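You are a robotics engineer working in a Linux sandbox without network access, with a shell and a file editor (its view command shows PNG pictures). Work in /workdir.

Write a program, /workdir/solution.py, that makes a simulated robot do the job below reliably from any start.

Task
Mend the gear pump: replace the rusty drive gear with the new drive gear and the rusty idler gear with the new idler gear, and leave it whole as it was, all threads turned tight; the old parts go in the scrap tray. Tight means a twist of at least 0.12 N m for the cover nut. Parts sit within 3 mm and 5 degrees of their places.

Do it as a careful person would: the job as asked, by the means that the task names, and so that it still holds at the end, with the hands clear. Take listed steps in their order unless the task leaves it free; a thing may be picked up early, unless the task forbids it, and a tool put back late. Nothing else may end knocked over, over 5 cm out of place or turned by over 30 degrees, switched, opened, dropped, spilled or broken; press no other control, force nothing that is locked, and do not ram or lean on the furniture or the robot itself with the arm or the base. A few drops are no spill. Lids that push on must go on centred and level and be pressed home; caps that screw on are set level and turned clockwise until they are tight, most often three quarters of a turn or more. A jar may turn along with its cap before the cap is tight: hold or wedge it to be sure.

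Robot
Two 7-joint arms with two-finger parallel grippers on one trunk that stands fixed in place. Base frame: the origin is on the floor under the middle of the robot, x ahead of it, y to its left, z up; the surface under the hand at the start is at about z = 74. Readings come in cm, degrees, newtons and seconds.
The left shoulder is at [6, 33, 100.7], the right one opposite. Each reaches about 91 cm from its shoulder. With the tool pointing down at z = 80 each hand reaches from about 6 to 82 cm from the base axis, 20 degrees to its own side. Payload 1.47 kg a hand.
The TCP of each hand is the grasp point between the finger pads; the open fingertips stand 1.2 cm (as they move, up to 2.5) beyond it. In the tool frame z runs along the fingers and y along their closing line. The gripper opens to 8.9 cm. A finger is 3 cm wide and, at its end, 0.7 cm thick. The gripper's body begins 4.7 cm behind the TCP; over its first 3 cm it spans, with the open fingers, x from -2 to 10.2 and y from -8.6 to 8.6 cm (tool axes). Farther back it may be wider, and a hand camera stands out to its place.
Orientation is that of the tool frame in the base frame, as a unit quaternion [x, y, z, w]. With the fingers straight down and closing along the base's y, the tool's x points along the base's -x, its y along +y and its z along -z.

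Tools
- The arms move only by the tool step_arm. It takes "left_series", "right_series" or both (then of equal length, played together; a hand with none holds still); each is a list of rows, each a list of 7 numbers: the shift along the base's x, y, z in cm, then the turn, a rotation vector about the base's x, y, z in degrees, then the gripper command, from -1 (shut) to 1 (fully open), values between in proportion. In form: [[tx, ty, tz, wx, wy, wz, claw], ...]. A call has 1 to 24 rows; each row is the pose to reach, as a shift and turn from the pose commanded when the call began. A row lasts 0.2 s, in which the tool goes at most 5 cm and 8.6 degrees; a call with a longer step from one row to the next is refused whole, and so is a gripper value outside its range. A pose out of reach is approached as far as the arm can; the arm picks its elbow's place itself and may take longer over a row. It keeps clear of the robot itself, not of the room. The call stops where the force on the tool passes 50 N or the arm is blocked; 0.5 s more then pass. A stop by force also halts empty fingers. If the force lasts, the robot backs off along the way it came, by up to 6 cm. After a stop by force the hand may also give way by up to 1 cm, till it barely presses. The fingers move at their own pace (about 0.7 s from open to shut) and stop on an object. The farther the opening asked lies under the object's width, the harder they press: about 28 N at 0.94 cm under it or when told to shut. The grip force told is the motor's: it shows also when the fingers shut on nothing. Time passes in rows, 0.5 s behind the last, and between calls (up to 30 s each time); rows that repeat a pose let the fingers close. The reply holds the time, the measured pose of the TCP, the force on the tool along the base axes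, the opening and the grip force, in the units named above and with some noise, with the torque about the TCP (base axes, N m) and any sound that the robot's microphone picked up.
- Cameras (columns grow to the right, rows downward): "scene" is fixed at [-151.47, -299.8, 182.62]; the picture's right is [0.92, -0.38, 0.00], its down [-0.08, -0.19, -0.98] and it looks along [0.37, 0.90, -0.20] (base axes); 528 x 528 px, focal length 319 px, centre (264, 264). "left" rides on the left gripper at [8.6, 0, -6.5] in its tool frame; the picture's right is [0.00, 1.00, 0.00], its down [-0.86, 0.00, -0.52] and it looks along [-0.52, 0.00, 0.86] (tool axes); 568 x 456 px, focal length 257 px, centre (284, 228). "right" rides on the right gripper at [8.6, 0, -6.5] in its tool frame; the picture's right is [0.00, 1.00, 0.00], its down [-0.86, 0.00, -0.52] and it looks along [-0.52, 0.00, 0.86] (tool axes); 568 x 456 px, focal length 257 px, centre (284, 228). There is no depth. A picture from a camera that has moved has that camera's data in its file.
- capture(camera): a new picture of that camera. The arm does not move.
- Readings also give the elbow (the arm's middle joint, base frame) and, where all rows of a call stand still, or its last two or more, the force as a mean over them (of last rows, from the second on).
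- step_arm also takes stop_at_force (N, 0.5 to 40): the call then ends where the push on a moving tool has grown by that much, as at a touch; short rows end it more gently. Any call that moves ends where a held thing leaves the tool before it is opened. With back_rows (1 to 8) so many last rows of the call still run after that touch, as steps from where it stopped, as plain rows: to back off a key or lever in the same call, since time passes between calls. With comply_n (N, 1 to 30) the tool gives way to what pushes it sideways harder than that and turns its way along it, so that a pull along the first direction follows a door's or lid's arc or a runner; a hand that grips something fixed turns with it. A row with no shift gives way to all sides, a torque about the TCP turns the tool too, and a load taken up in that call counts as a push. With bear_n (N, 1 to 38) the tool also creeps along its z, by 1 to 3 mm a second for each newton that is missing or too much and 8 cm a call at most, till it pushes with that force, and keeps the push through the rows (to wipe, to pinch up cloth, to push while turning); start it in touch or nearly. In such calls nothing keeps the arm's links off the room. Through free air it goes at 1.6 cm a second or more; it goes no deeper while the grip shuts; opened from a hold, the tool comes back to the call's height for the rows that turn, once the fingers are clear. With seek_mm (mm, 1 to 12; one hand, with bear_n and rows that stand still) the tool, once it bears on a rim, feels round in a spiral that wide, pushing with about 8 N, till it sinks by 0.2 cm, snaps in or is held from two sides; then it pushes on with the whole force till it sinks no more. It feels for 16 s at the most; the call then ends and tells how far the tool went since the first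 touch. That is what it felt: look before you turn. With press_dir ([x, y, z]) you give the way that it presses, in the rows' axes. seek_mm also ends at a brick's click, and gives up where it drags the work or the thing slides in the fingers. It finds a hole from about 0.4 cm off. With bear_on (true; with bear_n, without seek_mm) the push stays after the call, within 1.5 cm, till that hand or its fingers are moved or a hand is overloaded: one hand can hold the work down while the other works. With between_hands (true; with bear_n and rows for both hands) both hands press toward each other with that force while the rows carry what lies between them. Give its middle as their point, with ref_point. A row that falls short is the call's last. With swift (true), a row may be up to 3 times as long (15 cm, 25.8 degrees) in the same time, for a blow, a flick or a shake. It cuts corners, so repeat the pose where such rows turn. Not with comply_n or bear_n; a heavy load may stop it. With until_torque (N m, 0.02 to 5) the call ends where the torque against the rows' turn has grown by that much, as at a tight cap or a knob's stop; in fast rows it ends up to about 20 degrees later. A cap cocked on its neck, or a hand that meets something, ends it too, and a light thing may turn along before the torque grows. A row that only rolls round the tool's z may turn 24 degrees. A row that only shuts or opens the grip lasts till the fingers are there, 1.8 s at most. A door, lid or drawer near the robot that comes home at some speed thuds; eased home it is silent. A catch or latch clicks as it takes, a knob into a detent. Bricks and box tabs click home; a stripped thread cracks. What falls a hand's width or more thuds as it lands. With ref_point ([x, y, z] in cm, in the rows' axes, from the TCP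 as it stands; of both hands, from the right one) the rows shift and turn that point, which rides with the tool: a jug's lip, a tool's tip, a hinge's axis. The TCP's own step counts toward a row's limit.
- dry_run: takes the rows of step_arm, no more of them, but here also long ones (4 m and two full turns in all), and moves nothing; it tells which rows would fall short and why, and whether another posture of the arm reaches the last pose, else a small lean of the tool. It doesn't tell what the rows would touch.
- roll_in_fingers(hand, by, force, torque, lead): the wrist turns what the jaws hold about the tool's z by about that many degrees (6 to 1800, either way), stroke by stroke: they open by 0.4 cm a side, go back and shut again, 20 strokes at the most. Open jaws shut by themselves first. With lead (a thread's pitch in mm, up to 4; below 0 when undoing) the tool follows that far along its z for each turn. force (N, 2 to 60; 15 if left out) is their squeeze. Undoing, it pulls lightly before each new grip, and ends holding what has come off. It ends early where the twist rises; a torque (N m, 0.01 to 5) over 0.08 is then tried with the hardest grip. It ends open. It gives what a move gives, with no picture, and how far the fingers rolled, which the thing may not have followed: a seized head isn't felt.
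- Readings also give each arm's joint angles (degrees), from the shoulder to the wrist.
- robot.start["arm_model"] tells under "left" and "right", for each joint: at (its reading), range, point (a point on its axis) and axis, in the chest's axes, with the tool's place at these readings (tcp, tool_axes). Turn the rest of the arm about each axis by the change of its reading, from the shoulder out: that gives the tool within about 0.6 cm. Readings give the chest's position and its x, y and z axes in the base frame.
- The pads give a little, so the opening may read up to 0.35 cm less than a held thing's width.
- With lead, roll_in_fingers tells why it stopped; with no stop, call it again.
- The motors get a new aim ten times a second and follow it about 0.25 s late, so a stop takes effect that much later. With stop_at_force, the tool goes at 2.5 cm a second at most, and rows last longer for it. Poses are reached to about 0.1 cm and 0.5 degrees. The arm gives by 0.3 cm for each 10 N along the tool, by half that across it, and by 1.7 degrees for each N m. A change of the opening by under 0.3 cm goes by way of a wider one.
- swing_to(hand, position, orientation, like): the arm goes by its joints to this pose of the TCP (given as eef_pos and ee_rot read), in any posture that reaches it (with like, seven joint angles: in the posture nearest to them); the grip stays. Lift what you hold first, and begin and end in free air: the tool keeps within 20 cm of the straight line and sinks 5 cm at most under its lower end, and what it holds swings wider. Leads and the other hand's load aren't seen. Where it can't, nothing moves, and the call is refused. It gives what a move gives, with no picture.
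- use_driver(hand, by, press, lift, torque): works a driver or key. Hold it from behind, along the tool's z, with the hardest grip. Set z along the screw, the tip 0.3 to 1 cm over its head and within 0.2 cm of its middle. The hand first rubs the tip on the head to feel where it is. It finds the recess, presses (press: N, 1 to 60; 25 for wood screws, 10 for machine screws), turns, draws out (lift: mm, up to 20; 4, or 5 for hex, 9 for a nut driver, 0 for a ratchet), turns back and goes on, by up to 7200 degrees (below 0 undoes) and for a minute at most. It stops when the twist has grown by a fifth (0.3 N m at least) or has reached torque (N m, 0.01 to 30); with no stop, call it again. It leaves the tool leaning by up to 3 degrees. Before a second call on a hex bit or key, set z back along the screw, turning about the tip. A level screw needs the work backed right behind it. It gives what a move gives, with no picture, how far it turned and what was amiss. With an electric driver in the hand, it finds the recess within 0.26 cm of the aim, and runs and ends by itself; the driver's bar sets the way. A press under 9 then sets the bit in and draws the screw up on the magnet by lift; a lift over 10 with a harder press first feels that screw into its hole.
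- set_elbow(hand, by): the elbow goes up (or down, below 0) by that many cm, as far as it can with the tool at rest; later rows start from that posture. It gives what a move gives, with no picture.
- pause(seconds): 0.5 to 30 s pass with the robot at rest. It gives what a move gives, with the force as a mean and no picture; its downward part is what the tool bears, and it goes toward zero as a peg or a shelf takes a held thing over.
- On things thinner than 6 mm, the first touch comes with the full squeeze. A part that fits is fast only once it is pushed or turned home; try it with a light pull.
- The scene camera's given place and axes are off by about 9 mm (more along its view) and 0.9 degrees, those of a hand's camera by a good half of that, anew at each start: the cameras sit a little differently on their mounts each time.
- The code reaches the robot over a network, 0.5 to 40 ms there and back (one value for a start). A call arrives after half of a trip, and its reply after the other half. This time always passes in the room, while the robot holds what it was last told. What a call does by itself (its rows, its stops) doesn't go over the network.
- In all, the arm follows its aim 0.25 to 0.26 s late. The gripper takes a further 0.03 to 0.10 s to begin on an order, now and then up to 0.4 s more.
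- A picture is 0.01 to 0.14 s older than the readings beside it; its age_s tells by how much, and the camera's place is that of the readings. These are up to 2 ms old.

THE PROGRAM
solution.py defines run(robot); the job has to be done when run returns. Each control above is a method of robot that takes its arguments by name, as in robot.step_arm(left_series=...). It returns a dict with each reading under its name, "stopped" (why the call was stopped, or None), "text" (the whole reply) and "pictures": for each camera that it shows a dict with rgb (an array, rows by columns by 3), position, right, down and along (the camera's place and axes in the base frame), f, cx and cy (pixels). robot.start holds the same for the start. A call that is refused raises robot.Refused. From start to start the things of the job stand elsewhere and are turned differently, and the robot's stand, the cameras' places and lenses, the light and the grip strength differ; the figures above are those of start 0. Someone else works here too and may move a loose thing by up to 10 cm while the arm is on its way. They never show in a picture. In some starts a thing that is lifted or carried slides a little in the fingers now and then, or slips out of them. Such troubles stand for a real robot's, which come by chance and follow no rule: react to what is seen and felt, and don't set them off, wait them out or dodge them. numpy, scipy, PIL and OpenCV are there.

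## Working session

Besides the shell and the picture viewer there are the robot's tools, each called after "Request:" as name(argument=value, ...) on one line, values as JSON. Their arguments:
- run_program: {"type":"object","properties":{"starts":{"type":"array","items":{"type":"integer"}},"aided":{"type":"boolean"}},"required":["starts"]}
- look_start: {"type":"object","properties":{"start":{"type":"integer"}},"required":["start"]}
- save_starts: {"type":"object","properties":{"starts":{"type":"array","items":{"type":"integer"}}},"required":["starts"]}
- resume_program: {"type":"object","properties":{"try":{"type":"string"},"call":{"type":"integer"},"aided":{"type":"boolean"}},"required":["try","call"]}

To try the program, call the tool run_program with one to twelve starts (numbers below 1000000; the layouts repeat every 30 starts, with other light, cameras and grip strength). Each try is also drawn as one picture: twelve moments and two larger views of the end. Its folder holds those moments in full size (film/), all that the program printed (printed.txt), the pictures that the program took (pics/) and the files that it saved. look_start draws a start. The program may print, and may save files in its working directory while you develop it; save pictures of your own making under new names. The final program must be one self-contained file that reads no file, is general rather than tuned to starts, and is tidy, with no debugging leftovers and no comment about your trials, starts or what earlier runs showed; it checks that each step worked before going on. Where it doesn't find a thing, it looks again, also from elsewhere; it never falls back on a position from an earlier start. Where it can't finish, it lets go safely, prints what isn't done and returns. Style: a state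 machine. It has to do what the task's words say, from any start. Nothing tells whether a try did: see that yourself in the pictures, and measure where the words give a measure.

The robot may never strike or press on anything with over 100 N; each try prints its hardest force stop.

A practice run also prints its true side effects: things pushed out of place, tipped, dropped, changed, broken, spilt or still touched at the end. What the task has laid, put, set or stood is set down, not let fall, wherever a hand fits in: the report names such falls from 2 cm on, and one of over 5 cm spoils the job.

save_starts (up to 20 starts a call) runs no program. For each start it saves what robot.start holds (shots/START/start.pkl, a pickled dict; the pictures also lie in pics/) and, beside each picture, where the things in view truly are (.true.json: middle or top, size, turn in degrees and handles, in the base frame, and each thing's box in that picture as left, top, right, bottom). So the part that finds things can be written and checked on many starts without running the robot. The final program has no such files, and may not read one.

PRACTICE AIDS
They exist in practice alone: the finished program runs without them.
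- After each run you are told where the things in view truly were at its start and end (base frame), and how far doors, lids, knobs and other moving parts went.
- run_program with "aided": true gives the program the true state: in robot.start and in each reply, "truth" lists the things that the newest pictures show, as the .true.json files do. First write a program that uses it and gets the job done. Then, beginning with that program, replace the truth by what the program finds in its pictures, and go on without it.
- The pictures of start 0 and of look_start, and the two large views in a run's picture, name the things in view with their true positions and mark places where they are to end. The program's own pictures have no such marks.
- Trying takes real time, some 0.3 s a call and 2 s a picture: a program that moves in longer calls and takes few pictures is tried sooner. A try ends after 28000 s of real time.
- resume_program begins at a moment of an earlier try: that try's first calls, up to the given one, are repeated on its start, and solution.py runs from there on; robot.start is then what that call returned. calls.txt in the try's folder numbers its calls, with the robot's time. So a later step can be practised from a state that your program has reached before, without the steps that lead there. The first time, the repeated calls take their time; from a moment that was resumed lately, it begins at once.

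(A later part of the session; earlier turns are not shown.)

```bash
cd /workdir/runs; grep -v -E "^\[.*\]    (step_|pause|swing|set_e)" 015_start1/log.txt | cut -c1-210 | sed -n 20,200p
```

```text
[ 47 t  59.1 r  90]   FIND_FIXTURE leaflet [84.51 11.04 74.08] [  1.1 -63.    1.8] 0.58 3.7s
[ 47 t  59.1 r  90]   STRANGERS [[75.5, 27.0], [58.5, 1.0], [36.0, 19.0]] 0.4s
[ 51 t  74.5 r 105]   LOOK 11 left aim-tool [ 0.   -0.   -0.03 -0.11  0.09  0.14]
[ 56 t  79.2 r 111]   LOOK 12 left aim-tool [ 0.02 -0.02  0.    0.1  -0.    0.09]
[ 60 t  82.6 r 116]   LOOK 13 left aim-tool [-0.04 -0.09  0.02  0.02  0.12  0.07]
[ 60 t  82.6 r 119]   FIND_GEAR drive [75.11 26.67 77.97] axis [-0. -0.  1.] 0.60 TRUE [75.1, 26.7, 78.7] y-117.0 t0 2.9s
[ 60 t  82.6 r 119]   EXAMINE [75.5  27.   74.08] 2.5 True [('new drive gear', 'loose'), ('new idler gear', 'lost')]
[ 64 t  89.2 r 126]   LOOK 14 left aim-tool [-0.03  0.    0.24 -0.04  0.11 -0.06]
[ 68 t  92.2 r 129]   LOOK 15 left aim-tool [-0.05 -0.02  0.01  0.32  0.04 -0.02]
[ 72 t  95.4 r 134]   LOOK 16 left aim-tool [-0.14 -0.09  0.15  0.1  -0.22  0.09]
[ 72 t  95.4 r 137]   FIND_GEAR idler [58.75  1.01 76.3 ] axis [-0.88  0.01 -0.48] 0.49 TRUE [59.2, 1.0, 76.5] y-1.0 t118 2.8s
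[ 72 t  95.4 r 137]   EXAMINE [58.5   1.   74.08] 2.5 True [('new idler gear', 'loose')]
[ 72 t  95.4 r 137] STATE unscrew cover nut
[ 75 t 101.1 r 141]   GRIP left width 1.7 mounts True lean in part 0 twist,lean -111.0 0.0 gaps 0.4
[ 77 t 102.1 r 143]   LOOK 17 left aim-tool [-0.16 -0.03 -0.03  0.14  0.21 -0.29]
[ 77 t 102.1 r 143]   REFIT cover nut seated score 0.61 change [ 0.   -0.   -0.06] [ 0.  -0.  -0.6] mid [61.01 24.31 83.67] y-0.6 t0.0 TRUE [61.0, 24.3, 83.7] y-90.0 t0 | [61.0, 12.7, 83.7] y-90.0 t0 0.4s
[ 99 t 179.2 r 266] STATE set_aside cover nut
[103 t 183.3 r 274]   LOOK 18 left aim-tool [ 0.12  0.02  0.22 -0.11  0.2  -0.26]
[103 t 183.3 r 274]   REFIT cover nut held score 0.66 change [-0.04 -0.01 -0.1 ] [-0.1  2.7  0. ] mid [46.85 18.35 88.19] y-179.8 t2.9 TRUE [46.9, 18.5, 88.3] y30.0 t0 | [61.0, 12.7, 83.7] y-90.0 t0 0.0s
[103 t 183.3 r 274]   PLACE [47.   18.5  74.08] tilt 0 twist,lean 79.0 0.0 cam 0.0
[107 t 190.5 r 285] STATE unscrew cover nut
[110 t 195.2 r 290]   GRIP left width 1.7 mounts True lean in part 0 twist,lean -100.0 0.0 gaps 0.4
[112 t 196.2 r 293]   LOOK 19 left aim-tool [ 0.18  0.03 -0.04 -0.04 -0.16  0.07]
[112 t 196.2 r 293]   REFIT cover nut seated score 0.59 change [-0.   0.  -0.1] [-0. -0. -0.] mid [61.   12.72 83.64] y-0.0 t0.0 TRUE [47.1, 18.5, 74.7] y30.0 t0 | [61.0, 12.7, 83.7] y-90.0 t0 0.3s
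[132 t 270.4 r 394] STATE set_aside cover nut
[136 t 275.1 r 402]   LOOK 20 left aim-tool [-0.14  0.01  0.17 -0.2  -0.11 -0.  ]
[136 t 275.1 r 402]   REFIT cover nut held score 0.59 change [ 0.1  -0.01  0.05] [-0.1  2.5 -0. ] mid [47.21 29.03 88.15] y179.9 t2.7 TRUE [47.1, 18.5, 74.7] y30.0 t0 | [47.2, 29.1, 88.1] y30.0 t0 0.0s
[136 t 275.1 r 402]   PLACE [47.   29.   74.08] tilt 0 twist,lean 66.0 0.0 cam 0.0
[140 t 281.6 r 410] STATE pick_up pump cover
[143 t 285.8 r 413]   GRIP left width 5.6 mounts True lean in part 0 twist,lean 105.0 0.0 gaps 0.75
[147 t 293.9 r 423] STATE set_aside pump cover
[151 t 297.8 r 431]   LOOK 21 left aim-tool [ 0.07  0.1  -0.03  0.23  0.07 -0.23]
[151 t 297.8 r 431]   REFIT pump cover held score 0.62 change [-0.03 -0.02  0.06] [ 0.1  0.4 -0. ] mid [60.39 36.37 88.36] y-89.8 t0.5 TRUE [60.4, 36.4, 88.6] y-180.0 t0 0.0s
[151 t 297.8 r 431]   PLACE [60.5  36.5  74.08] tilt 0 twist,lean -4.0 0.0 cam 0.0
[155 t 304.2 r 440] STATE pick_up wear plate
[157 t 307.1 r 443]   GRIP left width 5.6 mounts True lean in part 0 twist,lean -75.0 0.0 gaps 0.55
[161 t 314.5 r 454] STATE set_aside wear plate
[165 t 319.2 r 466]   LOOK 22 left aim-tool [-0.08 -0.05  0.02 -0.12 -0.07 -0.27]
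[165 t 319.2 r 466]   REFIT wear plate held score 0.67 change [-0.05 -0.01  0.04] [ 0.1  0.1 -0. ] mid [47.03 43.99 87.95] y120.2 t0.3 TRUE [47.1, 44.1, 87.9] y30.0 t0 0.0s
[165 t 319.2 r 466]   PLACE [47.   44.   74.08] tilt 0 twist,lean 15.0 0.0 cam -0.0
[169 t 325.7 r 477] STATE pick_up rusty drive gear
[171 t 329.3 r 481]   GRIP left width 1.4 mounts True lean in part 0 twist,lean 13.0 0.0 gaps 0.53
[175 t 337.4 r 489] STATE scrap rusty drive gear
[179 t 341.8 r 495]   LOOK 23 left aim-tool [ 0.05 -0.08  0.26  0.1  -0.29 -0.05]
[179 t 341.8 r 496]   REFIT rusty drive gear held score 0.47 change [ 0.04 -0.02 -0.05] [ 0.1  0.6 -0.2] mid [ 48.93 -11.47  90.46] y-29.4 t58.4 TRUE [49.0, -11.5, 90.4] y-120.0 t58 0.0s
[179 t 341.8 r 496]   PLACE [ 49.58 -11.88  77.02] tilt 58 twist,lean 17.0 58.0 cam 0.9
[179 t 341.8 r 496]   TRAY moved False [49.51 -7.51 74.02] [0.  0.  1.9] TRUE [49.7, -7.5, 75.7] y-88.0 t0
[185 t 349.8 r 507]   LOOK 24 left aim-tool [-0.08  0.03 -0.1   0.16 -0.05 -0.05]
[185 t 349.8 r 507]   TRAY moved False [49.45 -7.54 74.02] [0.  0.  1.8] TRUE [49.7, -7.5, 75.7] y-88.0 t0
[185 t 349.8 r 507] STATE pick_up rusty idler gear
[187 t 353.4 r 510]   GRIP left width 1.4 mounts True lean in part 0 twist,lean 16.0 0.0 gaps 0.33
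[191 t 360.6 r 518] STATE scrap rusty idler gear
[195 t 364.6 r 524]   LOOK 25 left aim-tool [-0.01 -0.1   0.02 -0.06 -0.27  0.1 ]
[195 t 364.6 r 524]   REFIT rusty idler gear held score 0.45 change [-0.25 -0.01  0.21] [-0.  -5.9  2.1] mid [49.78 -3.01 89.56] y20.1 t51.9 TRUE [49.9, -3.0, 89.4] y-82.0 t51 0.0s
[195 t 364.6 r 524]   SLID
[199 t 366.9 r 529]   LOOK 26 left aim-tool [ 0.03 -0.02  0.01 -0.1  -0.24 -0.12]
[199 t 366.9 r 530]   REFIT rusty idler gear held score 0.46 change [-0.04 -0.    0.07] [-0.1 -0.   0.2] mid [49.8  -3.06 89.86] y22.8 t57.8 TRUE [49.8, -3.0, 89.8] y-83.0 t57 0.1s
[199 t 366.9 r 530]   PLACE [49.31 -3.05 77.01] tilt 58 twist,lean 42.0 64.0 cam 0.9
[199 t 366.9 r 530]   TRAY moved False [49.5  -7.39 74.02] [0.  0.  1.7] TRUE [49.7, -7.5, 75.7] y-88.0 t0
[205 t 374.8 r 538]   LOOK 27 left aim-tool [-0.04  0.13 -0.03 -0.    0.17 -0.06]
[205 t 374.8 r 538]   TRAY moved False [49.46 -7.38 74.01] [0.  0.  1.8] TRUE [49.7, -7.5, 75.7] y-88.0 t0
[205 t 374.8 r 538] STATE pick_up new drive gear
[208 t 379.6 r 542]   GRIP left width 1.4 mounts True lean in part 0 twist,lean 38.0 0.0 gaps 0.53
[210 t 380.6 r 543]   LOOK 28 left aim-tool [-0.1  -0.04 -0.04  0.11  0.02  0.05]
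[210 t 380.6 r 544]   REFIT new drive gear  score 0.59 change [ 0.03 -0.01 -0.  ] [ 0. -0. -0.] mid [75.14 26.66 78.82] y2.4 t0.0 TRUE [75.1, 26.7, 78.7] y-117.0 t0 0.1s
[214 t 386.3 r 548] STATE mount new drive gear
[218 t 389.9 r 553]   LOOK 29 left aim-tool [ 0.02 -0.08 -0.16 -0.23 -0.19 -0.03]
[218 t 389.9 r 553]   REFIT new drive gear held score 0.50 change [-0.02 -0.03  0.  ] [ 0.2 -0.5 -0.3] mid [60.96 20.39 92.36] y-29.7 t0.8 TRUE [60.9, 20.4, 92.3] y-150.0 t1 0.1s
[218 t 389.9 r 553]   PLACE [61.01 20.32 79.58] tilt 0 twist,lean 13.0 0.0 cam 0.0
[224 t 399.1 r 563]   LOOK 30 left aim-tool [ 0.05 -0.08  0.    0.    0.04 -0.14]
[224 t 399.1 r 563]   REFIT new drive gear seated score 0.60 change [ 0.   -0.03 -0.  ] [ 0.  -0.   0.4] mid [61.01 20.29 80.43] y-29.6 t0.0 TRUE [61.0, 20.3, 80.3] y-149.0 t0 0.5s
[224 t 399.1 r 563] STATE pick_up new idler gear
[226 t 402.2 r 566]   GRIP left width 4.0 mounts False lean in part 105 twist,lean 37.0 19.0 gaps 0.43
[228 t 403.3 r 568]   LOOK 31 left aim-tool [-0.02 -0.08 -0.08  0.08  0.2   0.09]
[228 t 403.3 r 568]   REFIT new idler gear  score 0.59 change [-0.02 -0.02 -0.  ] [ 0.   0.  -0.2] mid [59.17  0.98 76.54] y-130.1 t118.5 TRUE [59.2, 1.0, 76.5] y-1.0 t118 0.1s
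[232 t 409.3 r 573] STATE set_aside new idler gear
[236 t 412.8 r 578]   LOOK 32 left aim-tool [ 0.01  0.14 -0.11  0.03  0.25  0.23]
[236 t 412.8 r 578]   REFIT new idler gear held score 0.57 change [-0.08 -0.01  0.07] [ 0.6 -0.9  0.1] mid [45.86  9.35 89.65] y-88.4 t89.4 TRUE [46.0, 9.4, 89.6] y-92.0 t90 0.0s
[236 t 412.8 r 578]   PLACE [45.5   9.5  76.08] tilt 90 twist,lean 30.0 15.0 cam -0.3
[240 t 419.4 r 586] STATE hunt new idler gear
[244 t 422.4 r 589]   LOOK 33 left aim-tool [ 0.01  0.02  0.02  0.08 -0.24  0.01]
[248 t 425.4 r 592]   LOOK 34 left aim-tool [ 0.1  -0.08  0.05  0.12  0.22 -0.04]
[252 t 429.6 r 596]   LOOK 35 left aim-tool [ 0.07  0.01 -0.09  0.07  0.09  0.24]
[252 t 429.6 r 599]   FIND_GEAR idler [45.56  9.37 76.13] axis [-1.    0.01 -0.  ] 0.43 TRUE [46.0, 9.4, 76.0] y-90.0 t90 2.2s
[252 t 429.6 r 599]   LOOKS_RUSTY False 0.0s
[252 t 429.6 r 599]   EXAMINE [45.55  9.38 74.08] 4.0 True [('new idler gear', 'loose')]
[252 t 429.6 r 599] STATE pick_up new idler gear
[255 t 438.7 r 604]   GRIP left width 1.4 mounts True lean in part 45 twist,lean 33.0 45.0 gaps 0.39
[257 t 439.7 r 606]   LOOK 36 left aim-tool [-0.1   0.07 -0.12  0.12  0.11  0.05]
[257 t 439.7 r 606]   REFIT new idler gear  score 0.43 change [-0.05 -0.03 -0.  ] [ 0.  -0.   0.2] mid [46.01  9.34 76.13] y-90.4 t90.1 TRUE [46.0, 9.4, 76.0] y-90.0 t90 0.1s
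[261 t 446.5 r 612] STATE mount new idler gear
[266 t 454.2 r 623]   LOOK 37 left aim-tool [-0.06 -0.01  0.19  0.07  0.07  0.03]
[266 t 454.2 r 624]   REFIT new idler gear held score 0.55 change [-0.1  -0.02  0.03] [ 0.6 -2.  -0.2] mid [61.12 16.84 90.79] y-105.7 t2.1 TRUE [61.1, 16.8, 90.7] y104.0 t1 0.0s
[266 t 454.2 r 624]   PLACE [61.01 16.72 79.58] tilt 0 twist,lean -73.0 45.0 cam -0.7
[272 t 463.1 r 633]   LOOK 38 left aim-tool [ 0.11 -0.12  0.09 -0.01  0.06 -0.15]
[272 t 463.1 r 634]   REFIT new idler gear seated score 0.53 change [-0.02 -0.    0.01] [ 0.  -0.  -1.4] mid [60.99 16.72 79.09] y-106.9 t0.1 TRUE [61.0, 16.7, 79.0] y104.0 t0 0.6s
[272 t 463.1 r 634] STATE pick_up wear plate
[274 t 468.0 r 637]   GRIP left width 5.6 mounts True lean in part 0 twist,lean 15.0 0.0 gaps 0.49
[276 t 469.1 r 638]   LOOK 39 left aim-tool [0.1  0.   0.11 0.01 0.04 0.14]
[276 t 469.1 r 639]   REFIT wear plate  score 0.54 change [ 0.02  0.01 -0.01] [ 0.  -0.   0.6] mid [47.08 43.97 74.47] y120.8 t0.1 TRUE [47.0, 44.0, 74.4] y30.0 t0 0.1s
[280 t 475.1 r 645] STATE mount wear plate
[284 t 480.1 r 653]   LOOK 40 left aim-tool [ 0.02  0.11 -0.1  -0.03 -0.   -0.19]
[284 t 480.1 r 653]   REFIT wear plate held score 0.60 change [-0.1  -0.01  0.09] [0.1 0.4 0.2] mid [60.98 18.53 88.01] y-0.1 t0.2 TRUE [61.0, 18.5, 88.0] y-90.0 t0 0.0s
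[284 t 480.1 r 653]   PLACE [61.01 18.52 80.58] tilt 0 twist,lean -75.0 0.0 cam 0.0
[291 t 490.3 r 668]   LOOK 41 left aim-tool [-0.07  0.   -0.09 -0.03 -0.   -0.19]
[291 t 490.3 r 669]   REFIT wear plate seated score 0.62 change [ 0.05  0.02 -0.06] [0.  0.  0.2] mid [61.06 18.54 80.92] y0.2 t0.0 TRUE [61.0, 18.5, 80.9] y-90.0 t0 0.5s
[291 t 490.3 r 669] STATE pick_up pump cover
[293 t 494.2 r 671]   GRIP left width 5.6 mounts True lean in part 0 twist,lean -3.0 0.0 gaps 0.48
[295 t 495.2 r 673]   LOOK 42 left aim-tool [ 0.08  0.04 -0.15 -0.    0.05 -0.  ]
[295 t 495.2 r 673]   REFIT pump cover  score 0.48 change [ 0.03  0.03 -0.01] [ 0.  -0.  -1.6] mid [60.46 36.48 74.88] y-91.3 t0.2 TRUE [60.5, 36.5, 75.0] y-180.0 t0 0.1s
[299 t 501.7 r 678] STATE mount pump cover
[303 t 505.7 r 686]   LOOK 43 left aim-tool [-0.08  0.06 -0.2  -0.08 -0.08 -0.03]
[303 t 505.7 r 686]   REFIT pump cover held score 0.59 change [ 0.   -0.01  0.07] [ 0.1  0.6 -0.4] mid [61.09 18.44 88.53] y0.3 t0.8 TRUE [61.1, 18.5, 88.8] y-90.0 t0 0.0s
[303 t 505.7 r 686]   PLACE [61.01 18.52 81.38] tilt 0 twist,lean 105.0 0.0 cam 0.0
[309 t 515.0 r 698]   LOOK 44 left aim-tool [ 0.17  0.06  0.02 -0.08 -0.08  0.13]
[309 t 515.0 r 699]   REFIT pump cover seated score 0.46 change [-0.01 -0.01 -0.13] [ 0.  -0.   0.5] mid [60.99 18.51 82.06] y0.5 t0.0 TRUE [61.0, 18.5, 82.4] y-90.0 t0 0.5s
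[309 t 515.0 r 699] STATE pick_up cover nut
[311 t 517.6 r 700]   GRIP left width 1.7 mounts True lean in part 0 twist,lean 80.0 0.0 gaps 0.39
[313 t 518.7 r 702]   LOOK 45 left aim-tool [-0.11 -0.05  0.05 -0.16  0.04 -0.  ]
[313 t 518.7 r 702]   REFIT cover nut  score 0.69 change [ 0.03  0.03 -0.  ] [ 0.  -0.   1.3] mid [47.11 18.49 74.83] y-178.4 t0.2 TRUE [47.1, 18.5, 74.7] y30.0 t0 | [47.1, 29.1, 74.7] y30.0 t0 0.0s
[317 t 524.6 r 708] STATE mount cover nut
[321 t 527.8 r 713]   LOOK 46 left aim-tool [-0.1  -0.07  0.2   0.09  0.13 -0.13]
[321 t 527.8 r 713]   REFIT cover nut held score 0.58 change [-0.06 -0.01  0.11] [-0.1  2.4  0. ] mid [61.1  24.28 88.01] y-179.9 t2.5 TRUE [61.1, 24.4, 88.0] y30.0 t0 | [47.1, 29.1, 74.7] y30.0 t0 0.0s
[321 t 527.8 r 713]   PLACE [61.01 24.32 82.98] tilt 0 twist,lean 69.0 0.0 cam 0.0
[325 t 533.8 r 720] STATE tighten cover nut
[328 t 537.5 r 723]   GRIP left width 1.7 mounts True lean in part 0 twist,lean 129.0 0.0 gaps 0.75
[330 t 538.5 r 725]   LOOK 47 left aim-tool [-0.03 -0.02  0.06  0.    0.   -0.15]
[330 t 538.5 r 725]   REFIT cover nut seated score 0.62 change [-0.   -0.    0.02] [ 0.  -0.   1.2] mid [61.01 24.31 84.7 ] y-178.7 t0.0 TRUE [61.0, 24.3, 84.6] y30.0 t0 | [47.1, 29.1, 74.7] y30.0 t0 0.4s
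[355 t 608.9 r 839]   LOOK 48 left aim-tool [ 0.03  0.06  0.1   0.    0.   -0.2 ]
[355 t 608.9 r 839]   REFIT cover nut seated score 0.70 change [ 0.01 -0.01 -0.07] [0.  0.  3.2] mid [61.02 24.3  83.74] y164.4 t0.0 TRUE [61.0, 24.3, 83.7] y13.0 t0 | [47.1, 29.1, 74.7] y30.0 t0 0.4s
[355 t 608.9 r 839] STATE pick_up cover nut
[357 t 612.2 r 842]   GRIP left width 1.7 mounts True lean in part 0 twist,lean 5.0 0.0 gaps 0.4
[359 t 613.3 r 844]   LOOK 49 left aim-tool [ 0.03  0.09 -0.11  0.29 -0.13 -0.46]
[359 t 613.3 r 844]   REFIT cover nut  score 0.69 change [ 0.04  0.02 -0.  ] [ 0.  -0.   0.9] mid [47.13 29.1  74.83] y-179.1 t0.1 TRUE [61.0, 24.3, 83.7] y13.0 t0 | [47.1, 29.1, 74.7] y30.0 t0 0.1s
[363 t 619.0 r 851] STATE mount cover nut
[367 t 622.3 r 857]   LOOK 50 left aim-tool [-0.13 -0.03  0.15  0.   -0.1   0.08]
[367 t 622.3 r 857]   REFIT cover nut held score 0.79 change [ 0.01 -0.    0.06] [-0.   2.3  0. ] mid [61.11 12.72 88.14] y179.9 t2.2 TRUE [61.0, 24.3, 83.7] y13.0 t0 | [61.2, 12.8, 88.1] y29.0 t0 0.0s
[367 t 622.3 r 857]   PLACE [61.   12.72 82.98] tilt 0 twist,lean 20.0 0.0 cam -0.0
[372 t 638.8 r 884] STATE tighten cover nut
[375 t 641.5 r 886]   GRIP left width 1.7 mounts True lean in part 0 twist,lean 140.0 0.0 gaps 0.75
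[377 t 642.5 r 888]   LOOK 51 left aim-tool [ 0.   -0.13 -0.04 -0.06 -0.1  -0.02]
[377 t 642.5 r 888]   REFIT cover nut seated score 0.70 change [ 0.01  0.   -0.02] [ 0.   0.  -0.4] mid [61.01 12.72 84.66] y178.9 t0.0 TRUE [61.0, 24.3, 83.7] y13.0 t0 | [61.0, 12.7, 84.6] y29.0 t0 0.3s
[403 t 717.6 r 999]   LOOK 52 left aim-tool [-0.05  0.04  0.21  0.09  0.05 -0.31]
[403 t 717.6 r 999]   REFIT cover nut seated score 0.65 change [ 0.01 -0.01 -0.06] [0.  0.  0.7] mid [61.01 12.71 83.71] y162.2 t0.0 TRUE [61.0, 24.3, 83.7] y13.0 t0 | [61.0, 12.7, 83.7] y13.0 t0 0.3s
[403 t 717.6 r 999] STATE finish 
[403 t 717.6 r 999] STATE recover 
[405 t 721.5 r1003] PRINT The pump is mended.
```

```bash
cd /workdir/runs; grep -n "STATE pick_up pump cover" 015_start0/log.txt; awk '/STATE pick_up pump cover/{f=1} f' 015_start0/log.txt | cut -c1-260 | grep -v -E "pause|LOOK" | awk '!/step_|swing|set_e/ || /left the|FORCE|seek/ || NR<12' | cut -c1-250 | head -150; tail -1 015_start0/log.txt
```

```text
124:[137 t 271.5 r 403] STATE pick_up pump cover
241:[266 t 547.6 r 820] STATE pick_up pump cover
264:[289 t 588.1 r 869] STATE pick_up pump cover
398:[407 t 767.8 r1124] STATE pick_up pump cover
460:[461 t 880.3 r1329] STATE pick_up pump cover
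[137 t 271.5 r 403] STATE pick_up pump cover
[139 t 274.7 r 406]    step_ l n13  [51.09  3.56 89.26] F [0.1, -1.0, 0.9] T [0.01, 0.05, -0.03] op 8.87 0.0 j [42, 18, -10, 107, 4, 55, -59] 
[139 t 274.7 r 406]   GRIP left width 5.6 mounts True lean in part 0 twist,lean -57.0 0.0 gaps 0.75
[140 t 275.9 r 407]    step_ l n1  [50.97  3.52 88.18] F [-0.5, 0.4, -0.8] T [-0.03, 0.03, 0.01] op 7.09 0.1 j [42, 18, -9, 108, 4, 54, -60] 
[141 t 278.4 r 409]    step_ l n10 {'stop_at_force': 6} [51.02  3.49 83.78] F [1.6, 0.5, 0.7] T [0.02, -0.02, 0.03] op 7.09 0.0 j [41, 22, -8, 111, 4, 48, -60] 
[142 t 279.8 r 413]    step_ l n2  [50.99  3.52 83.75] F [0.17, -0.12, 0.35] T [-0.11, -0.06, 0.01] op 5.58 28.7 j [41, 22, -8, 111, 4, 48, -60] 
[143 t 282.3 r 417]    step_ l n10 {'stop_at_force': 15} [51.01  3.4  88.82] F [-0.2, 0.5, -2.9] T [0.01, 0.02, 0.0] op 5.58 28.1 j [41, 18, -8, 108, 3, 55, -59] 
[143 t 282.3 r 417] STATE set_aside pump cover
[145 t 284.3 r 420]    step_ l n7  [44.02 12.76 89.91] F [1.0, -0.3, 0.6] T [-0.03, 0.09, 0.03] op 0.02 22.9 j [36, -3, -8, 132, -1, 50, -88] stopped in row 7 (left hand): the held thing left the tool; the commanded pose is now the measured one
[145 t 284.3 r 420] PRINT In set_aside: the pump cover slipped out of the fingers
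[145 t 284.3 r 420] STATE recover pump cover
[147 t 286.3 r 422] STATE hunt pump cover
[159 t 294.8 r 440]   FIND_COCKED [52.   -0.02 78.8 ] [ 10.1   2.3 179.3] 0.32 TRUE [51.0, 3.5, 82.4] y-90.0 t0 4.7s
[159 t 294.8 r 440]   FIND_FLAT [52.   -0.02 78.8 ] [ 10.1   2.3 179.3] 0.32 TRUE [51.0, 3.5, 82.4] y-90.0 t0 7.1s
[159 t 294.8 r 441]   REFIT pump cover seated score 0.57 change [ 0.   -0.02 -0.14] [-0.1  0.1  0.1] mid [50.97  3.46 82.09] y0.1 t0.1 TRUE [51.0, 3.5, 82.4] y-90.0 t0 1.0s
[159 t 294.8 r 447]   FIND_COCKED [50.97  3.44 81.29] [-0.  -0.   0.1] 0.58 TRUE [51.0, 3.5, 82.4] y-90.0 t0 6.0s
[159 t 294.8 r 447]   EXAMINE [44.02 12.72 74.13] 4.0 False [('pump cover', 'lost')]
[159 t 294.8 r 465]   FIND_COCKED [52.   -0.02 78.8 ] [ 10.1   2.3 179.3] 0.32 TRUE [51.0, 3.5, 82.4] y-90.0 t0 5.9s
[159 t 294.8 r 465]   FIND_FLAT [52.   -0.02 78.8 ] [ 10.1   2.3 179.3] 0.32 TRUE [51.0, 3.5, 82.4] y-90.0 t0 18.3s
[171 t 333.7 r 508]   FIND_COCKED [48.8   1.48 77.46] [  0.5 -33.3 159.1] 0.23 TRUE [51.0, 3.5, 82.4] y-90.0 t0 6.0s
[171 t 333.7 r 508]   FIND_FLAT [48.8   1.48 77.46] [  0.5 -33.3 159.1] 0.23 TRUE [51.0, 3.5, 82.4] y-90.0 t0 9.2s
[171 t 333.7 r 509]   REFIT pump cover seated score 0.60 change [ 0.    0.04 -0.15] [-0.2 -0.1  0.1] mid [50.97  3.52 82.07] y-0.0 t0.2 TRUE [51.0, 3.5, 82.4] y-90.0 t0 1.1s
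[171 t 333.7 r 517]   FIND_COCKED [50.97  3.53 81.27] [-0.4 -0.6  0. ] 0.61 TRUE [51.0, 3.5, 82.4] y-90.0 t0 8.3s
[171 t 333.7 r 517]   EXAMINE [52.   -0.02 74.13] 2.5 False [('pump cover', 'lost')]
[183 t 361.0 r 549]   FIND_COCKED [50.95  3.16 80.18] [-11.4   3.   -0.8] 0.35 TRUE [51.0, 3.5, 82.4] y-90.0 t0 6.3s
[183 t 361.0 r 549]   FIND_FLAT [50.95  3.16 80.18] [-11.4   3.   -0.8] 0.35 TRUE [51.0, 3.5, 82.4] y-90.0 t0 9.2s
[183 t 361.0 r 550]   REFIT pump cover seated score 0.56 change [ 0.02  0.03 -0.14] [-0.2  0.2 -0.3] mid [50.98  3.51 82.09] y-0.3 t0.2 TRUE [51.0, 3.5, 82.4] y-90.0 t0 1.4s
[183 t 361.0 r 558]   FIND_COCKED [50.94  3.52 81.27] [-0.8  2.4 -0.3] 0.58 TRUE [51.0, 3.5, 82.4] y-90.0 t0 7.4s
[183 t 361.0 r 558]   EXAMINE [50.97  3.48 74.13] 8.0 False [('pump cover', 'lost')]
[199 t 394.6 r 593]   FIND_COCKED [ 48.98 -20.24  77.09] [6.  6.1 7.5] 0.15 TRUE [51.0, 3.5, 82.4] y-90.0 t0 6.6s
[199 t 394.6 r 593]   FIND_FLAT [ 48.98 -20.24  77.09] [6.  6.1 7.5] 0.15 TRUE [51.0, 3.5, 82.4] y-90.0 t0 10.2s
[199 t 394.6 r 593]   EXAMINE [ 39.71 -22.41  74.09] 8.0 False [('pump cover', 'lost')]
[228 t 436.7 r 666]   FIND_COCKED [51.03  3.08 80.33] [ 11.   11.9 176.2] 0.37 TRUE [51.0, 3.5, 82.4] y-90.0 t0 13.3s
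[228 t 436.7 r 666]   FIND_FLAT [51.03  3.08 80.33] [ 11.   11.9 176.2] 0.37 TRUE [51.0, 3.5, 82.4] y-90.0 t0 37.4s
[242 t 481.3 r 703]   FIND_COCKED [49.77  3.1  77.88] [ 14.8   2.4 177.5] 0.29 TRUE [51.0, 3.5, 82.4] y-90.0 t0 6.3s
[242 t 481.3 r 703]   FIND_FLAT [49.77  3.1  77.88] [ 14.8   2.4 177.5] 0.29 TRUE [51.0, 3.5, 82.4] y-90.0 t0 7.9s
[242 t 481.3 r 704]   REFIT pump cover seated score 0.59 change [ 0.02  0.04 -0.15] [-0.2  0.1 -0.1] mid [50.99  3.52 82.08] y-0.1 t0.2 TRUE [51.0, 3.5, 82.4] y-90.0 t0 1.3s
[242 t 481.3 r 712]   FIND_COCKED [50.98  3.53 81.27] [-0.6  0.7 -0.2] 0.58 TRUE [51.0, 3.5, 82.4] y-90.0 t0 7.6s
[242 t 481.3 r 712]   EXAMINE [51.03  3.08 74.13] 2.5 False [('pump cover', 'lost')]
[242 t 481.3 r 712] PRINT In hunt: the pump cover is not to be seen
[242 t 481.3 r 712] STATE recover pump cover
[242 t 481.3 r 712] STATE hunt pump cover
[254 t 506.4 r 740]   FIND_COCKED [50.88  6.66 74.41] [  11.4   -8.4 -136.7] 0.26 TRUE [51.0, 3.5, 82.4] y-90.0 t0 5.3s
[254 t 506.4 r 740]   FIND_FLAT [50.88  6.66 74.41] [  11.4   -8.4 -136.7] 0.26 TRUE [51.0, 3.5, 82.4] y-90.0 t0 7.5s
[254 t 506.4 r 741]   REFIT pump cover seated score 0.58 change [ 0.01 -0.02 -0.12] [ 0.  -0.1  0.5] mid [50.97  3.46 82.11] y0.4 t0.1 TRUE [51.0, 3.5, 82.4] y-90.0 t0 1.0s
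[254 t 506.4 r 748]   FIND_COCKED [50.99  3.38 81.28] [ 0.2 -0.2  0.9] 0.60 TRUE [51.0, 3.5, 82.4] y-90.0 t0 6.8s
[254 t 506.4 r 748]   EXAMINE [44.02 12.72 74.13] 4.0 False [('pump cover', 'lost')]
[254 t 506.4 r 766]   FIND_COCKED [50.88  6.66 74.41] [  11.4   -8.4 -136.7] 0.26 TRUE [51.0, 3.5, 82.4] y-90.0 t0 6.7s
[254 t 506.4 r 766]   FIND_FLAT [50.88  6.66 74.41] [  11.4   -8.4 -136.7] 0.26 TRUE [51.0, 3.5, 82.4] y-90.0 t0 18.6s
[266 t 547.6 r 812]   FIND_COCKED [51.48  3.45 75.6 ] [19.4  2.5  0.2] 0.35 TRUE [51.0, 3.5, 82.4] y-90.0 t0 6.0s
[266 t 547.6 r 812]   FIND_FLAT [51.48  3.45 75.6 ] [19.4  2.5  0.2] 0.35 TRUE [51.0, 3.5, 82.4] y-90.0 t0 8.3s
[266 t 547.6 r 813]   REFIT pump cover seated score 0.54 change [ 0.    0.01 -0.1 ] [ 0.2  0.2 -0.1] mid [50.97  3.49 82.13] y-0.2 t0.3 TRUE [51.0, 3.5, 82.4] y-90.0 t0 1.1s
[266 t 547.6 r 820]   FIND_COCKED [50.93  3.4  81.29] [0.8 0.9 0.2] 0.55 TRUE [51.0, 3.5, 82.4] y-90.0 t0 7.2s
[266 t 547.6 r 820]   EXAMINE [50.88  6.66 74.13] 2.5 True [('pump cover', 'pump')]
[266 t 547.6 r 820] STATE pick_up pump cover
[268 t 565.5 r 833]   GRIP left width 5.6 mounts True lean in part 0 twist,lean 123.0 0.0 gaps 0.75
[272 t 573.1 r 847] STATE set_aside pump cover
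[274 t 576.5 r 853]    step_ l n9  [37.69 16.92 89.95] F [0.2, 0.9, -1.2] T [0.0, 0.0, -0.01] op 0.0 22.4 j [44, -18, -17, 146, -7, 51, 62] stopped in row 9 (left hand): the held thing left the tool; the commanded pose is now the measured one
[274 t 576.5 r 853] PRINT In set_aside: the pump cover slipped out of the fingers
[274 t 576.5 r 853] STATE recover pump cover
[276 t 578.5 r 855] STATE hunt pump cover
[289 t 588.1 r 869]   FIND_FLAT [41.85 10.7  74.12] [ -0.   -0.  121.5] 0.47 TRUE [42.0, 10.8, 75.6] y-149.0 t10 2.3s
[289 t 588.1 r 869]   EXAMINE [37.86 17.01 74.13] 4.0 True [('pump cover', 'loose')]
[289 t 588.1 r 869] STATE pick_up pump cover
[291 t 593.1 r 873]   GRIP left width 5.6 mounts True lean in part 0 twist,lean 63.0 0.0 gaps 0.36
[293 t 594.2 r 875]   REFIT pump cover  score 0.55 change [ 0.02 -0.01 -0.01] [ 0.  -0.   0.5] mid [41.87 10.68 74.91] y122.1 t0.0 TRUE [42.0, 10.8, 75.6] y-149.0 t10 0.1s
[297 t 600.1 r 883] STATE set_aside pump cover
[301 t 603.6 r 890]   REFIT pump cover held score 0.35 change [ 0.4  -0.02 -0.92] [-0.2  6.7  0.1] mid [41.34 26.16 89.55] y120.0 t6.7 TRUE [41.2, 26.2, 89.4] y-150.0 t10 0.0s
[301 t 603.6 r 890]   PLACE [41.   26.   74.13] tilt 0 twist,lean 41.0 0.0 cam -0.0
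[303 t 607.8 r 895]    step_ l n16 {'stop_at_force': 3} [41.18 26.1  76.52] F [0.0, 0.8, -1.3] T [-0.01, 0.01, 0.0] op 5.75 27.8 j [-1, 4, 12, 152, -2, 24, 42] stopped in row 12 (left hand): FORCE; lies on the row's line, as far along as the tool got
[305 t 610.1 r 897] STATE pick_up wear plate
[307 t 613.4 r 901]   GRIP left width 5.6 mounts True lean in part 0 twist,lean -57.0 0.0 gaps 0.55
[311 t 622.1 r 912] STATE set_aside wear plate
[315 t 625.2 r 918]   REFIT wear plate held score 0.61 change [-0.08 -0.02  0.05] [ 0.2  0.5 -0.1] mid [60.55 26.12 87.93] y29.8 t0.6 TRUE [60.6, 26.2, 87.9] y-60.0 t0 0.0s
[315 t 625.2 r 918]   PLACE [60.5  26.   74.13] tilt 0 twist,lean -53.0 0.0 cam -0.0
[317 t 629.5 r 926]    step_ l n16 {'stop_at_force': 3} [60.48 26.08 76.5 ] F [-0.4, 0.2, -3.0] T [0.0, 0.0, -0.01] op 5.59 28.0 j [-1, 32, 9, 109, -7, 39, -48] stopped in row 13 (left hand): FORCE; lies on the row's line, as far along as the tool go
[319 t 631.6 r 928] STATE pick_up rusty drive gear
[321 t 634.4 r 932]   GRIP left width 1.4 mounts True lean in part 0 twist,lean -58.0 0.0 gaps 0.53
[325 t 641.8 r 940] STATE scrap rusty drive gear
[330 t 647.0 r 949]   REFIT rusty drive gear held score 0.42 change [-0.16 -0.01  0.15] [-0.   0.2 -1.2] mid [ 39.56 -23.74  90.42] y0.7 t58.2 TRUE [39.6, -23.7, 90.5] y-89.0 t58 0.1s
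[330 t 647.0 r 949]   PLACE [ 39.71 -24.41  77.1 ] tilt 58 twist,lean -32.0 58.0 cam 0.8
[330 t 647.0 r 949]   TRAY moved False [ 39.72 -22.38  74.09] [ 0. -0.  0.] TRUE [40.0, -22.5, 75.7] y-90.0 t0
[332 t 651.5 r 954]    step_ l n16 {'stop_at_force': 3} [ 39.72 -21.09  78.93] F [0.1, -0.2, -2.7] T [0.06, 0.02, -0.02] op 1.4 28.1 j [37, 37, 17, 110, 113, 28, -148] stopped in row 13 (left hand): FORCE; lies on the row's line, as far along as the 
[336 t 654.8 r 958]   TRAY moved False [ 39.77 -22.37  74.09] [ 0.  -0.  -0.2] TRUE [40.0, -22.5, 75.7] y-90.0 t0
[336 t 654.8 r 958] STATE pick_up rusty idler gear
[338 t 658.2 r 962]   GRIP left width 1.4 mounts True lean in part 0 twist,lean -25.0 0.0 gaps 0.33
[342 t 665.6 r 972] STATE scrap rusty idler gear
[346 t 669.7 r 980]   REFIT rusty idler gear held score 0.37 change [-0.04 -0.02  0.  ] [ 0.  -0.6 -0.4] mid [ 38.11 -18.09  90.09] y51.8 t57.2 TRUE [38.2, -18.1, 90.0] y-56.0 t57 0.1s
[346 t 669.7 r 980]   PLACE [ 37.78 -17.86  77.1 ] tilt 58 twist,lean 30.0 58.0 cam 0.8
[346 t 669.7 r 980]   TRAY moved False [ 39.81 -22.38  74.09] [ 0.  -0.  -0.4] TRUE [40.0, -22.5, 75.7] y-90.0 t0
[348 t 674.6 r 987]    step_ l n16 {'stop_at_force': 3} [ 34.85 -16.15  78.93] F [0.0, 0.7, -0.4] T [0.04, 0.07, -0.02] op 1.37 27.7 j [71, 27, -4, 125, -124, 36, 154] stopped in row 14 (left hand): FORCE; lies on the row's line, as far along as the 
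[352 t 677.9 r 991]   TRAY moved False [ 39.82 -22.43  74.08] [ 0.  -0.   0.4] TRUE [39.9, -22.5, 75.7] y-89.0 t0
[352 t 677.9 r 991] STATE pick_up new drive gear
[354 t 681.6 r 995]   GRIP left width 1.4 mounts True lean in part 15 twist,lean -2.0 15.0 gaps 0.56
[356 t 682.6 r 996]   REFIT new drive gear  score 0.58 change [ 0.03 -0.02 -0.  ] [-0.  -0.   0.1] mid [ 67.17 -10.09  78.86] y7.9 t0.0 TRUE [67.2, -10.0, 78.7] y68.0 t0 0.1s
[360 t 689.5 r1004] STATE mount new drive gear
[364 t 693.4 r1009]   REFIT new drive gear held score 0.41 change [-0.1  -0.02  0.14] [ 0.4  0.4 -0.2] mid [50.82  5.27 92.32] y30.0 t0.5 TRUE [50.9, 5.3, 92.4] y90.0 t0 0.1s
[364 t 693.4 r1009]   PLACE [50.97  5.28 79.63] tilt 0 twist,lean 17.0 15.0 cam 0.3
[366 t 700.1 r1016]    step_ l n22 {'stop_at_force': 4} [50.6   5.43 83.93] F [-0.3, 0.9, -1.6] T [0.01, -0.05, 0.03] op 1.38 27.4 j [13, 14, 20, 128, -20, 26, 33] stopped in row 22 (left hand): FORCE; lies on the row's line, as far along as the tool
[370 t 703.2 r1021]   REFIT new drive gear seated score 0.61 change [ 0.    0.02 -0.03] [-0.  -0.1 -0.8] mid [50.97  5.3  80.44] y29.2 t0.1 TRUE [51.0, 5.3, 80.3] y89.0 t0 0.4s
[370 t 703.2 r1021] STATE pick_up new idler gear
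[372 t 705.6 r1024]   GRIP left width 1.4 mounts True lean in part 0 twist,lean 19.0 0.0 gaps 0.33
[374 t 706.6 r1026]   REFIT new idler gear  score 0.56 change [0.02 0.01 0.  ] [-0.  0.  0.] mid [64.27  8.72 77.49] y11.4 t0.0 TRUE [64.3, 8.7, 77.4] y-139.0 t0 0.1s
[378 t 712.6 r1031] STATE mount new idler gear
[382 t 716.2 r1038]   REFIT new idler gear held score 0.44 change [ 0.02 -0.01 -0.06] [-0.1  0.8  0.2] mid [51.02  1.78 90.91] y-74.4 t0.8 TRUE [51.0, 1.8, 90.8] y136.0 t1 0.1s
[382 t 716.2 r1038]   PLACE [50.96  1.68 79.63] tilt 0 twist,lean -54.0 0.0 cam -0.0
[384 t 722.0 r1045]    step_ l n21 {'stop_at_force': 4} [51.03  1.75 83.29] F [-0.8, 1.0, -2.1] T [0.01, 0.0, 0.02] op 1.4 28.1 j [6, 28, 32, 108, -19, 50, -42] stopped in row 21 (left hand): FORCE; lies on the row's line, as far along as the tool go
[388 t 725.2 r1050]   REFIT new idler gear seated score 0.57 change [ 0.02 -0.   -0.05] [-0.   0.1  0.2] mid [50.99  1.68 79.08] y-74.1 t0.1 TRUE [51.0, 1.7, 79.0] y136.0 t0 0.5s
[388 t 725.2 r1050] STATE pick_up wear plate
[390 t 728.1 r1053]   GRIP left width 5.6 mounts True lean in part 0 twist,lean -53.0 0.0 gaps 0.48
[392 t 729.1 r1054]   REFIT wear plate  score 0.53 change [-0.04  0.07 -0.01] [-0.  -0.   0.4] mid [60.48 26.06 74.52] y30.2 t0.3 TRUE [60.5, 26.1, 74.4] y-60.0 t0 0.1s
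[396 t 735.1 r1061] STATE mount wear plate
[400 t 739.2 r1069]   REFIT wear plate held score 0.58 change [-0.04 -0.02  0.1 ] [ 0.   0.1 -0.1] mid [51.    3.28 87.82] y0.1 t0.2 TRUE [51.0, 3.3, 87.8] y-90.0 t0 0.0s
[400 t 739.2 r1069]   PLACE [50.97  3.48 80.63] tilt 0 twist,lean -57.0 0.0 cam -0.0
[402 t 743.5 r1076]    step_ l n24 {'stop_at_force': 4} [50.94  3.48 87.23] F [-0.2, 0.2, -2.9] T [-0.05, -0.03, -0.03] op 5.61 27.4 j [5, 22, 32, 108, -14, 54, -47] stopped in row 11 (left hand): FORCE; lies on the row's line, as far along as the to
[403 t 763.9 r1117]    step_ l n2 {'bear_n': 6, 'seek_mm': 4, 'press_dir': [0, 0, -1]} [51.    3.44 82.71] F [-0.52, 0.41, 1.07] T [0.04, -0.09, 0.69] op 5.64 27.8 j [7, 26, 29, 110, -18, 49, -46] 
[407 t 767.8 r1124]   REFIT wear plate seated score 0.71 change [ 0.02  0.04 -0.13] [-0.1 -0.  -0.5] mid [50.98  3.51 80.89] y-0.5 t0.1 TRUE [51.0, 3.5, 80.9] y-91.0 t0 0.5s
[407 t 767.8 r1124] STATE pick_up pump cover
[409 t 771.5 r1127]   GRIP left width 5.6 mounts True lean in part 0 twist,lean 41.0 0.0 gaps 0.5
[411 t 772.5 r1129]   REFIT pump cover  score 0.41 change [-0.17  0.31  0.  ] [-0.   0.   1.2] mid [40.89 26.34 74.93] y121.3 t0.1 TRUE [41.0, 26.4, 75.0] y-147.0 t0 0.1s
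[415 t 779.0 r1137] STATE mount pump cover
[419 t 783.4 r1147]   REFIT pump cover held score 0.41 change [-0.07  0.    0.27] [ 0.  -0.9 -0.2] mid [50.86  3.01 88.01] y-1.5 t0.3 TRUE [50.9, 2.9, 88.4] y89.0 t1 0.0s
[419 t 783.4 r1147]   SLID
[423 t 785.3 r1151]   REFIT pump cover held score 0.40 change [-0.   -0.   -0.01] [ 0.   0.1 -0. ] mid [50.86  2.97 88.27] y-1.5 t0.4 TRUE [50.9, 2.9, 88.6] y89.0 t1 0.0s
[423 t 785.3 r1151]   PLACE [50.97  3.48 81.43] tilt 0 twist,lean -57.0 1.0 cam 0.0
[425 t 788.7 r1157]    step_ l n23 {'stop_at_force': 4} [50.98  3.26 87.35] F [0.3, -0.9, -2.3] T [0.02, 0.0, 0.04] op 5.58 27.2 j [5, 21, 31, 110, -12, 52, -50] stopped in row 10 (left hand): FORCE; lies on the row's line, as far along as the tool g
[426 t 799.3 r1182]    step_ l n2 {'bear_n': 6, 'seek_mm': 4, 'press_dir': [0, 0, -1]} [50.98  3.87 85.87] F [-0.41, 0.03, 2.77] T [0.04, 0.01, -0.01] op 5.58 27.5 j [5, 22, 30, 111, -12, 50, -49] stopped in row 2 (left hand): it sank and bears again
[427 t 800.3 r1184]    step_ l n10 {'stop_at_force': 4} [51.02  3.87 85.87] F [-0.9, 0.9, -2.7] T [0.0, -0.02, 0.03] op 5.58 27.6 j [5, 22, 30, 111, -12, 50, -49] stopped in row 2 (left hand): FORCE; lies on the row's line, as far along as the tool g
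[428 t 805.3 r1194]    step_ l n2 {'bear_n': 6, 'seek_mm': 4, 'press_dir': [0, 0, -1]} [50.98  3.96 85.86] F [-0.6, 0.1, 3.23] T [0.01, 0.0, 0.03] op 5.58 27.7 j [4, 21, 30, 112, -12, 49, -50] stopped in row 2 (left hand): it sank and bears again, or
[429 t 806.2 r1197]    step_ l n10 {'stop_at_force': 4} [50.98  3.96 85.86] F [0.2, 0.0, -1.8] T [0.02, 0.01, 0.04] op 5.58 27.6 j [4, 21, 30, 112, -12, 49, -50] stopped in row 2 (left hand): FORCE; lies on the row's line, as far along as the tool go
[430 t 813.7 r1215]    step_ l n2 {'bear_n': 6, 'seek_mm': 4, 'press_dir': [0, 0, -1]} [50.92  3.97 85.86] F [-0.05, -0.3, 3.52] T [0.0, -0.02, -0.07] op 5.58 27.8 j [5, 21, 30, 113, -13, 48, -48] stopped in row 2 (left hand): it sank and bears again
[431 t 814.6 r1218]    step_ l n10 {'stop_at_force': 4} [50.92  3.97 85.86] F [0.3, -1.1, -2.4] T [0.0, -0.02, -0.03] op 5.58 27.2 j [5, 21, 30, 113, -13, 48, -48] stopped in row 2 (left hand): FORCE; lies on the row's line, as far along as the tool 
[431 t 814.6 r1218] PRINT In mount: the pump cover does not go home
[431 t 814.6 r1218] STATE recover pump cover
[432 t 817.0 r1222] STATE mount pump cover
[436 t 818.8 r1226]   REFIT pump cover held score 0.43 change [-0.15 -0.01  0.29] [-0.1 -7.1  0. ] mid [50.87  3.42 88.1 ] y0.2 t7.0 TRUE [50.9, 3.3, 88.8] y90.0 t4 0.0s
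[436 t 818.8 r1226]   SLID
[440 t 820.6 r1230]   REFIT pump cover held score 0.42 change [ 0.   -0.   -0.01] [-0.   0.1  0. ] mid [50.88  3.37 88.5 ] y0.2 t0.3 TRUE [50.9, 3.3, 89.2] y90.0 t4 0.0s
[440 t 820.6 r1230]   PLACE [50.97  3.48 81.43] tilt 0 twist,lean -57.0 8.0 cam 0.1
[442 t 824.5 r1236]    step_ l n24 {'stop_at_force': 4} [50.99  3.9  87.29] F [0.9, 0.3, -0.8] T [0.07, 0.0, 0.01] op 5.58 28.2 j [0, 18, 32, 115, -4, 45, -57] stopped in row 13 (left hand): FORCE; lies on the row's line, as far along as the tool got
[443 t 827.9 r1242]    step_ l n2 {'bear_n': 6, 'seek_mm': 4, 'press_dir': [0, 0, -1]} [50.94  4.02 85.94] F [-0.18, 1.71, 0.64] T [0.04, 0.01, 0.02] op 5.58 27.0 j [2, 20, 31, 115, -6, 45, -55] stopped in row 2 (left hand): it sank and bears again, 
[444 t 828.8 r1244]    step_ l n9 {'stop_at_force': 4} [50.95  4.02 85.94] F [-0.5, 0.1, -2.9] T [0.0, -0.01, 0.01] op 5.58 27.8 j [2, 20, 31, 115, -6, 44, -55] stopped in row 2 (left hand): FORCE; lies on the row's line, as far along as the tool got
[445 t 846.0 r1275]    step_ l n2 {'bear_n': 6, 'seek_mm': 4, 'press_dir': [0, 0, -1]} [50.95  4.14 85.88] F [0.79, -0.54, 3.2] T [-0.15, 0.02, -0.21] op 5.58 27.9 j [2, 19, 31, 116, -6, 43, -54] 
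[446 t 847.0 r1276]    step_ l n9 {'stop_at_force': 4} [50.95  4.14 85.88] F [0.4, -0.2, -1.8] T [0.04, -0.01, 0.0] op 5.58 27.4 j [2, 19, 31, 116, -6, 43, -54] stopped in row 3 (left hand): FORCE; lies on the row's line, as far along as the tool got
[447 t 864.1 r1305]    step_ l n2 {'bear_n': 6, 'seek_mm': 4, 'press_dir': [0, 0, -1]} [51.    4.09 85.78] F [0.0, -0.4, 3.51] T [0.03, 0.05, 0.23] op 5.58 28.1 j [2, 20, 31, 115, -5, 44, -56] 
[448 t 865.2 r1307]    step_ l n9 {'stop_at_force': 4} [50.98  4.1  85.78] F [0.5, -1.0, -1.7] T [0.05, -0.03, 0.08] op 5.58 27.8 j [2, 20, 31, 115, -5, 44, -56] stopped in row 3 (left hand): FORCE; lies on the row's line, as far along as the tool go
[448 t 865.2 r1307] PRINT In mount: the pump cover does not go home
[448 t 865.2 r1307] STATE recover pump cover
[449 t 867.7 r1311] STATE set_aside pump cover
[453 t 871.5 r1318]   REFIT pump cover held score 0.46 change [ 0.14 -0.01 -0.46] [-0.  -0.7  0.1] mid [37.94 16.95 88.87] y120.1 t0.8 TRUE [38.0, 17.0, 89.2] y-150.0 t1 0.0s
[514 t1012.8 r1558] PRINT Not done: pump cover to the pump; cover nut to the pump; cover nut to the pump.
```

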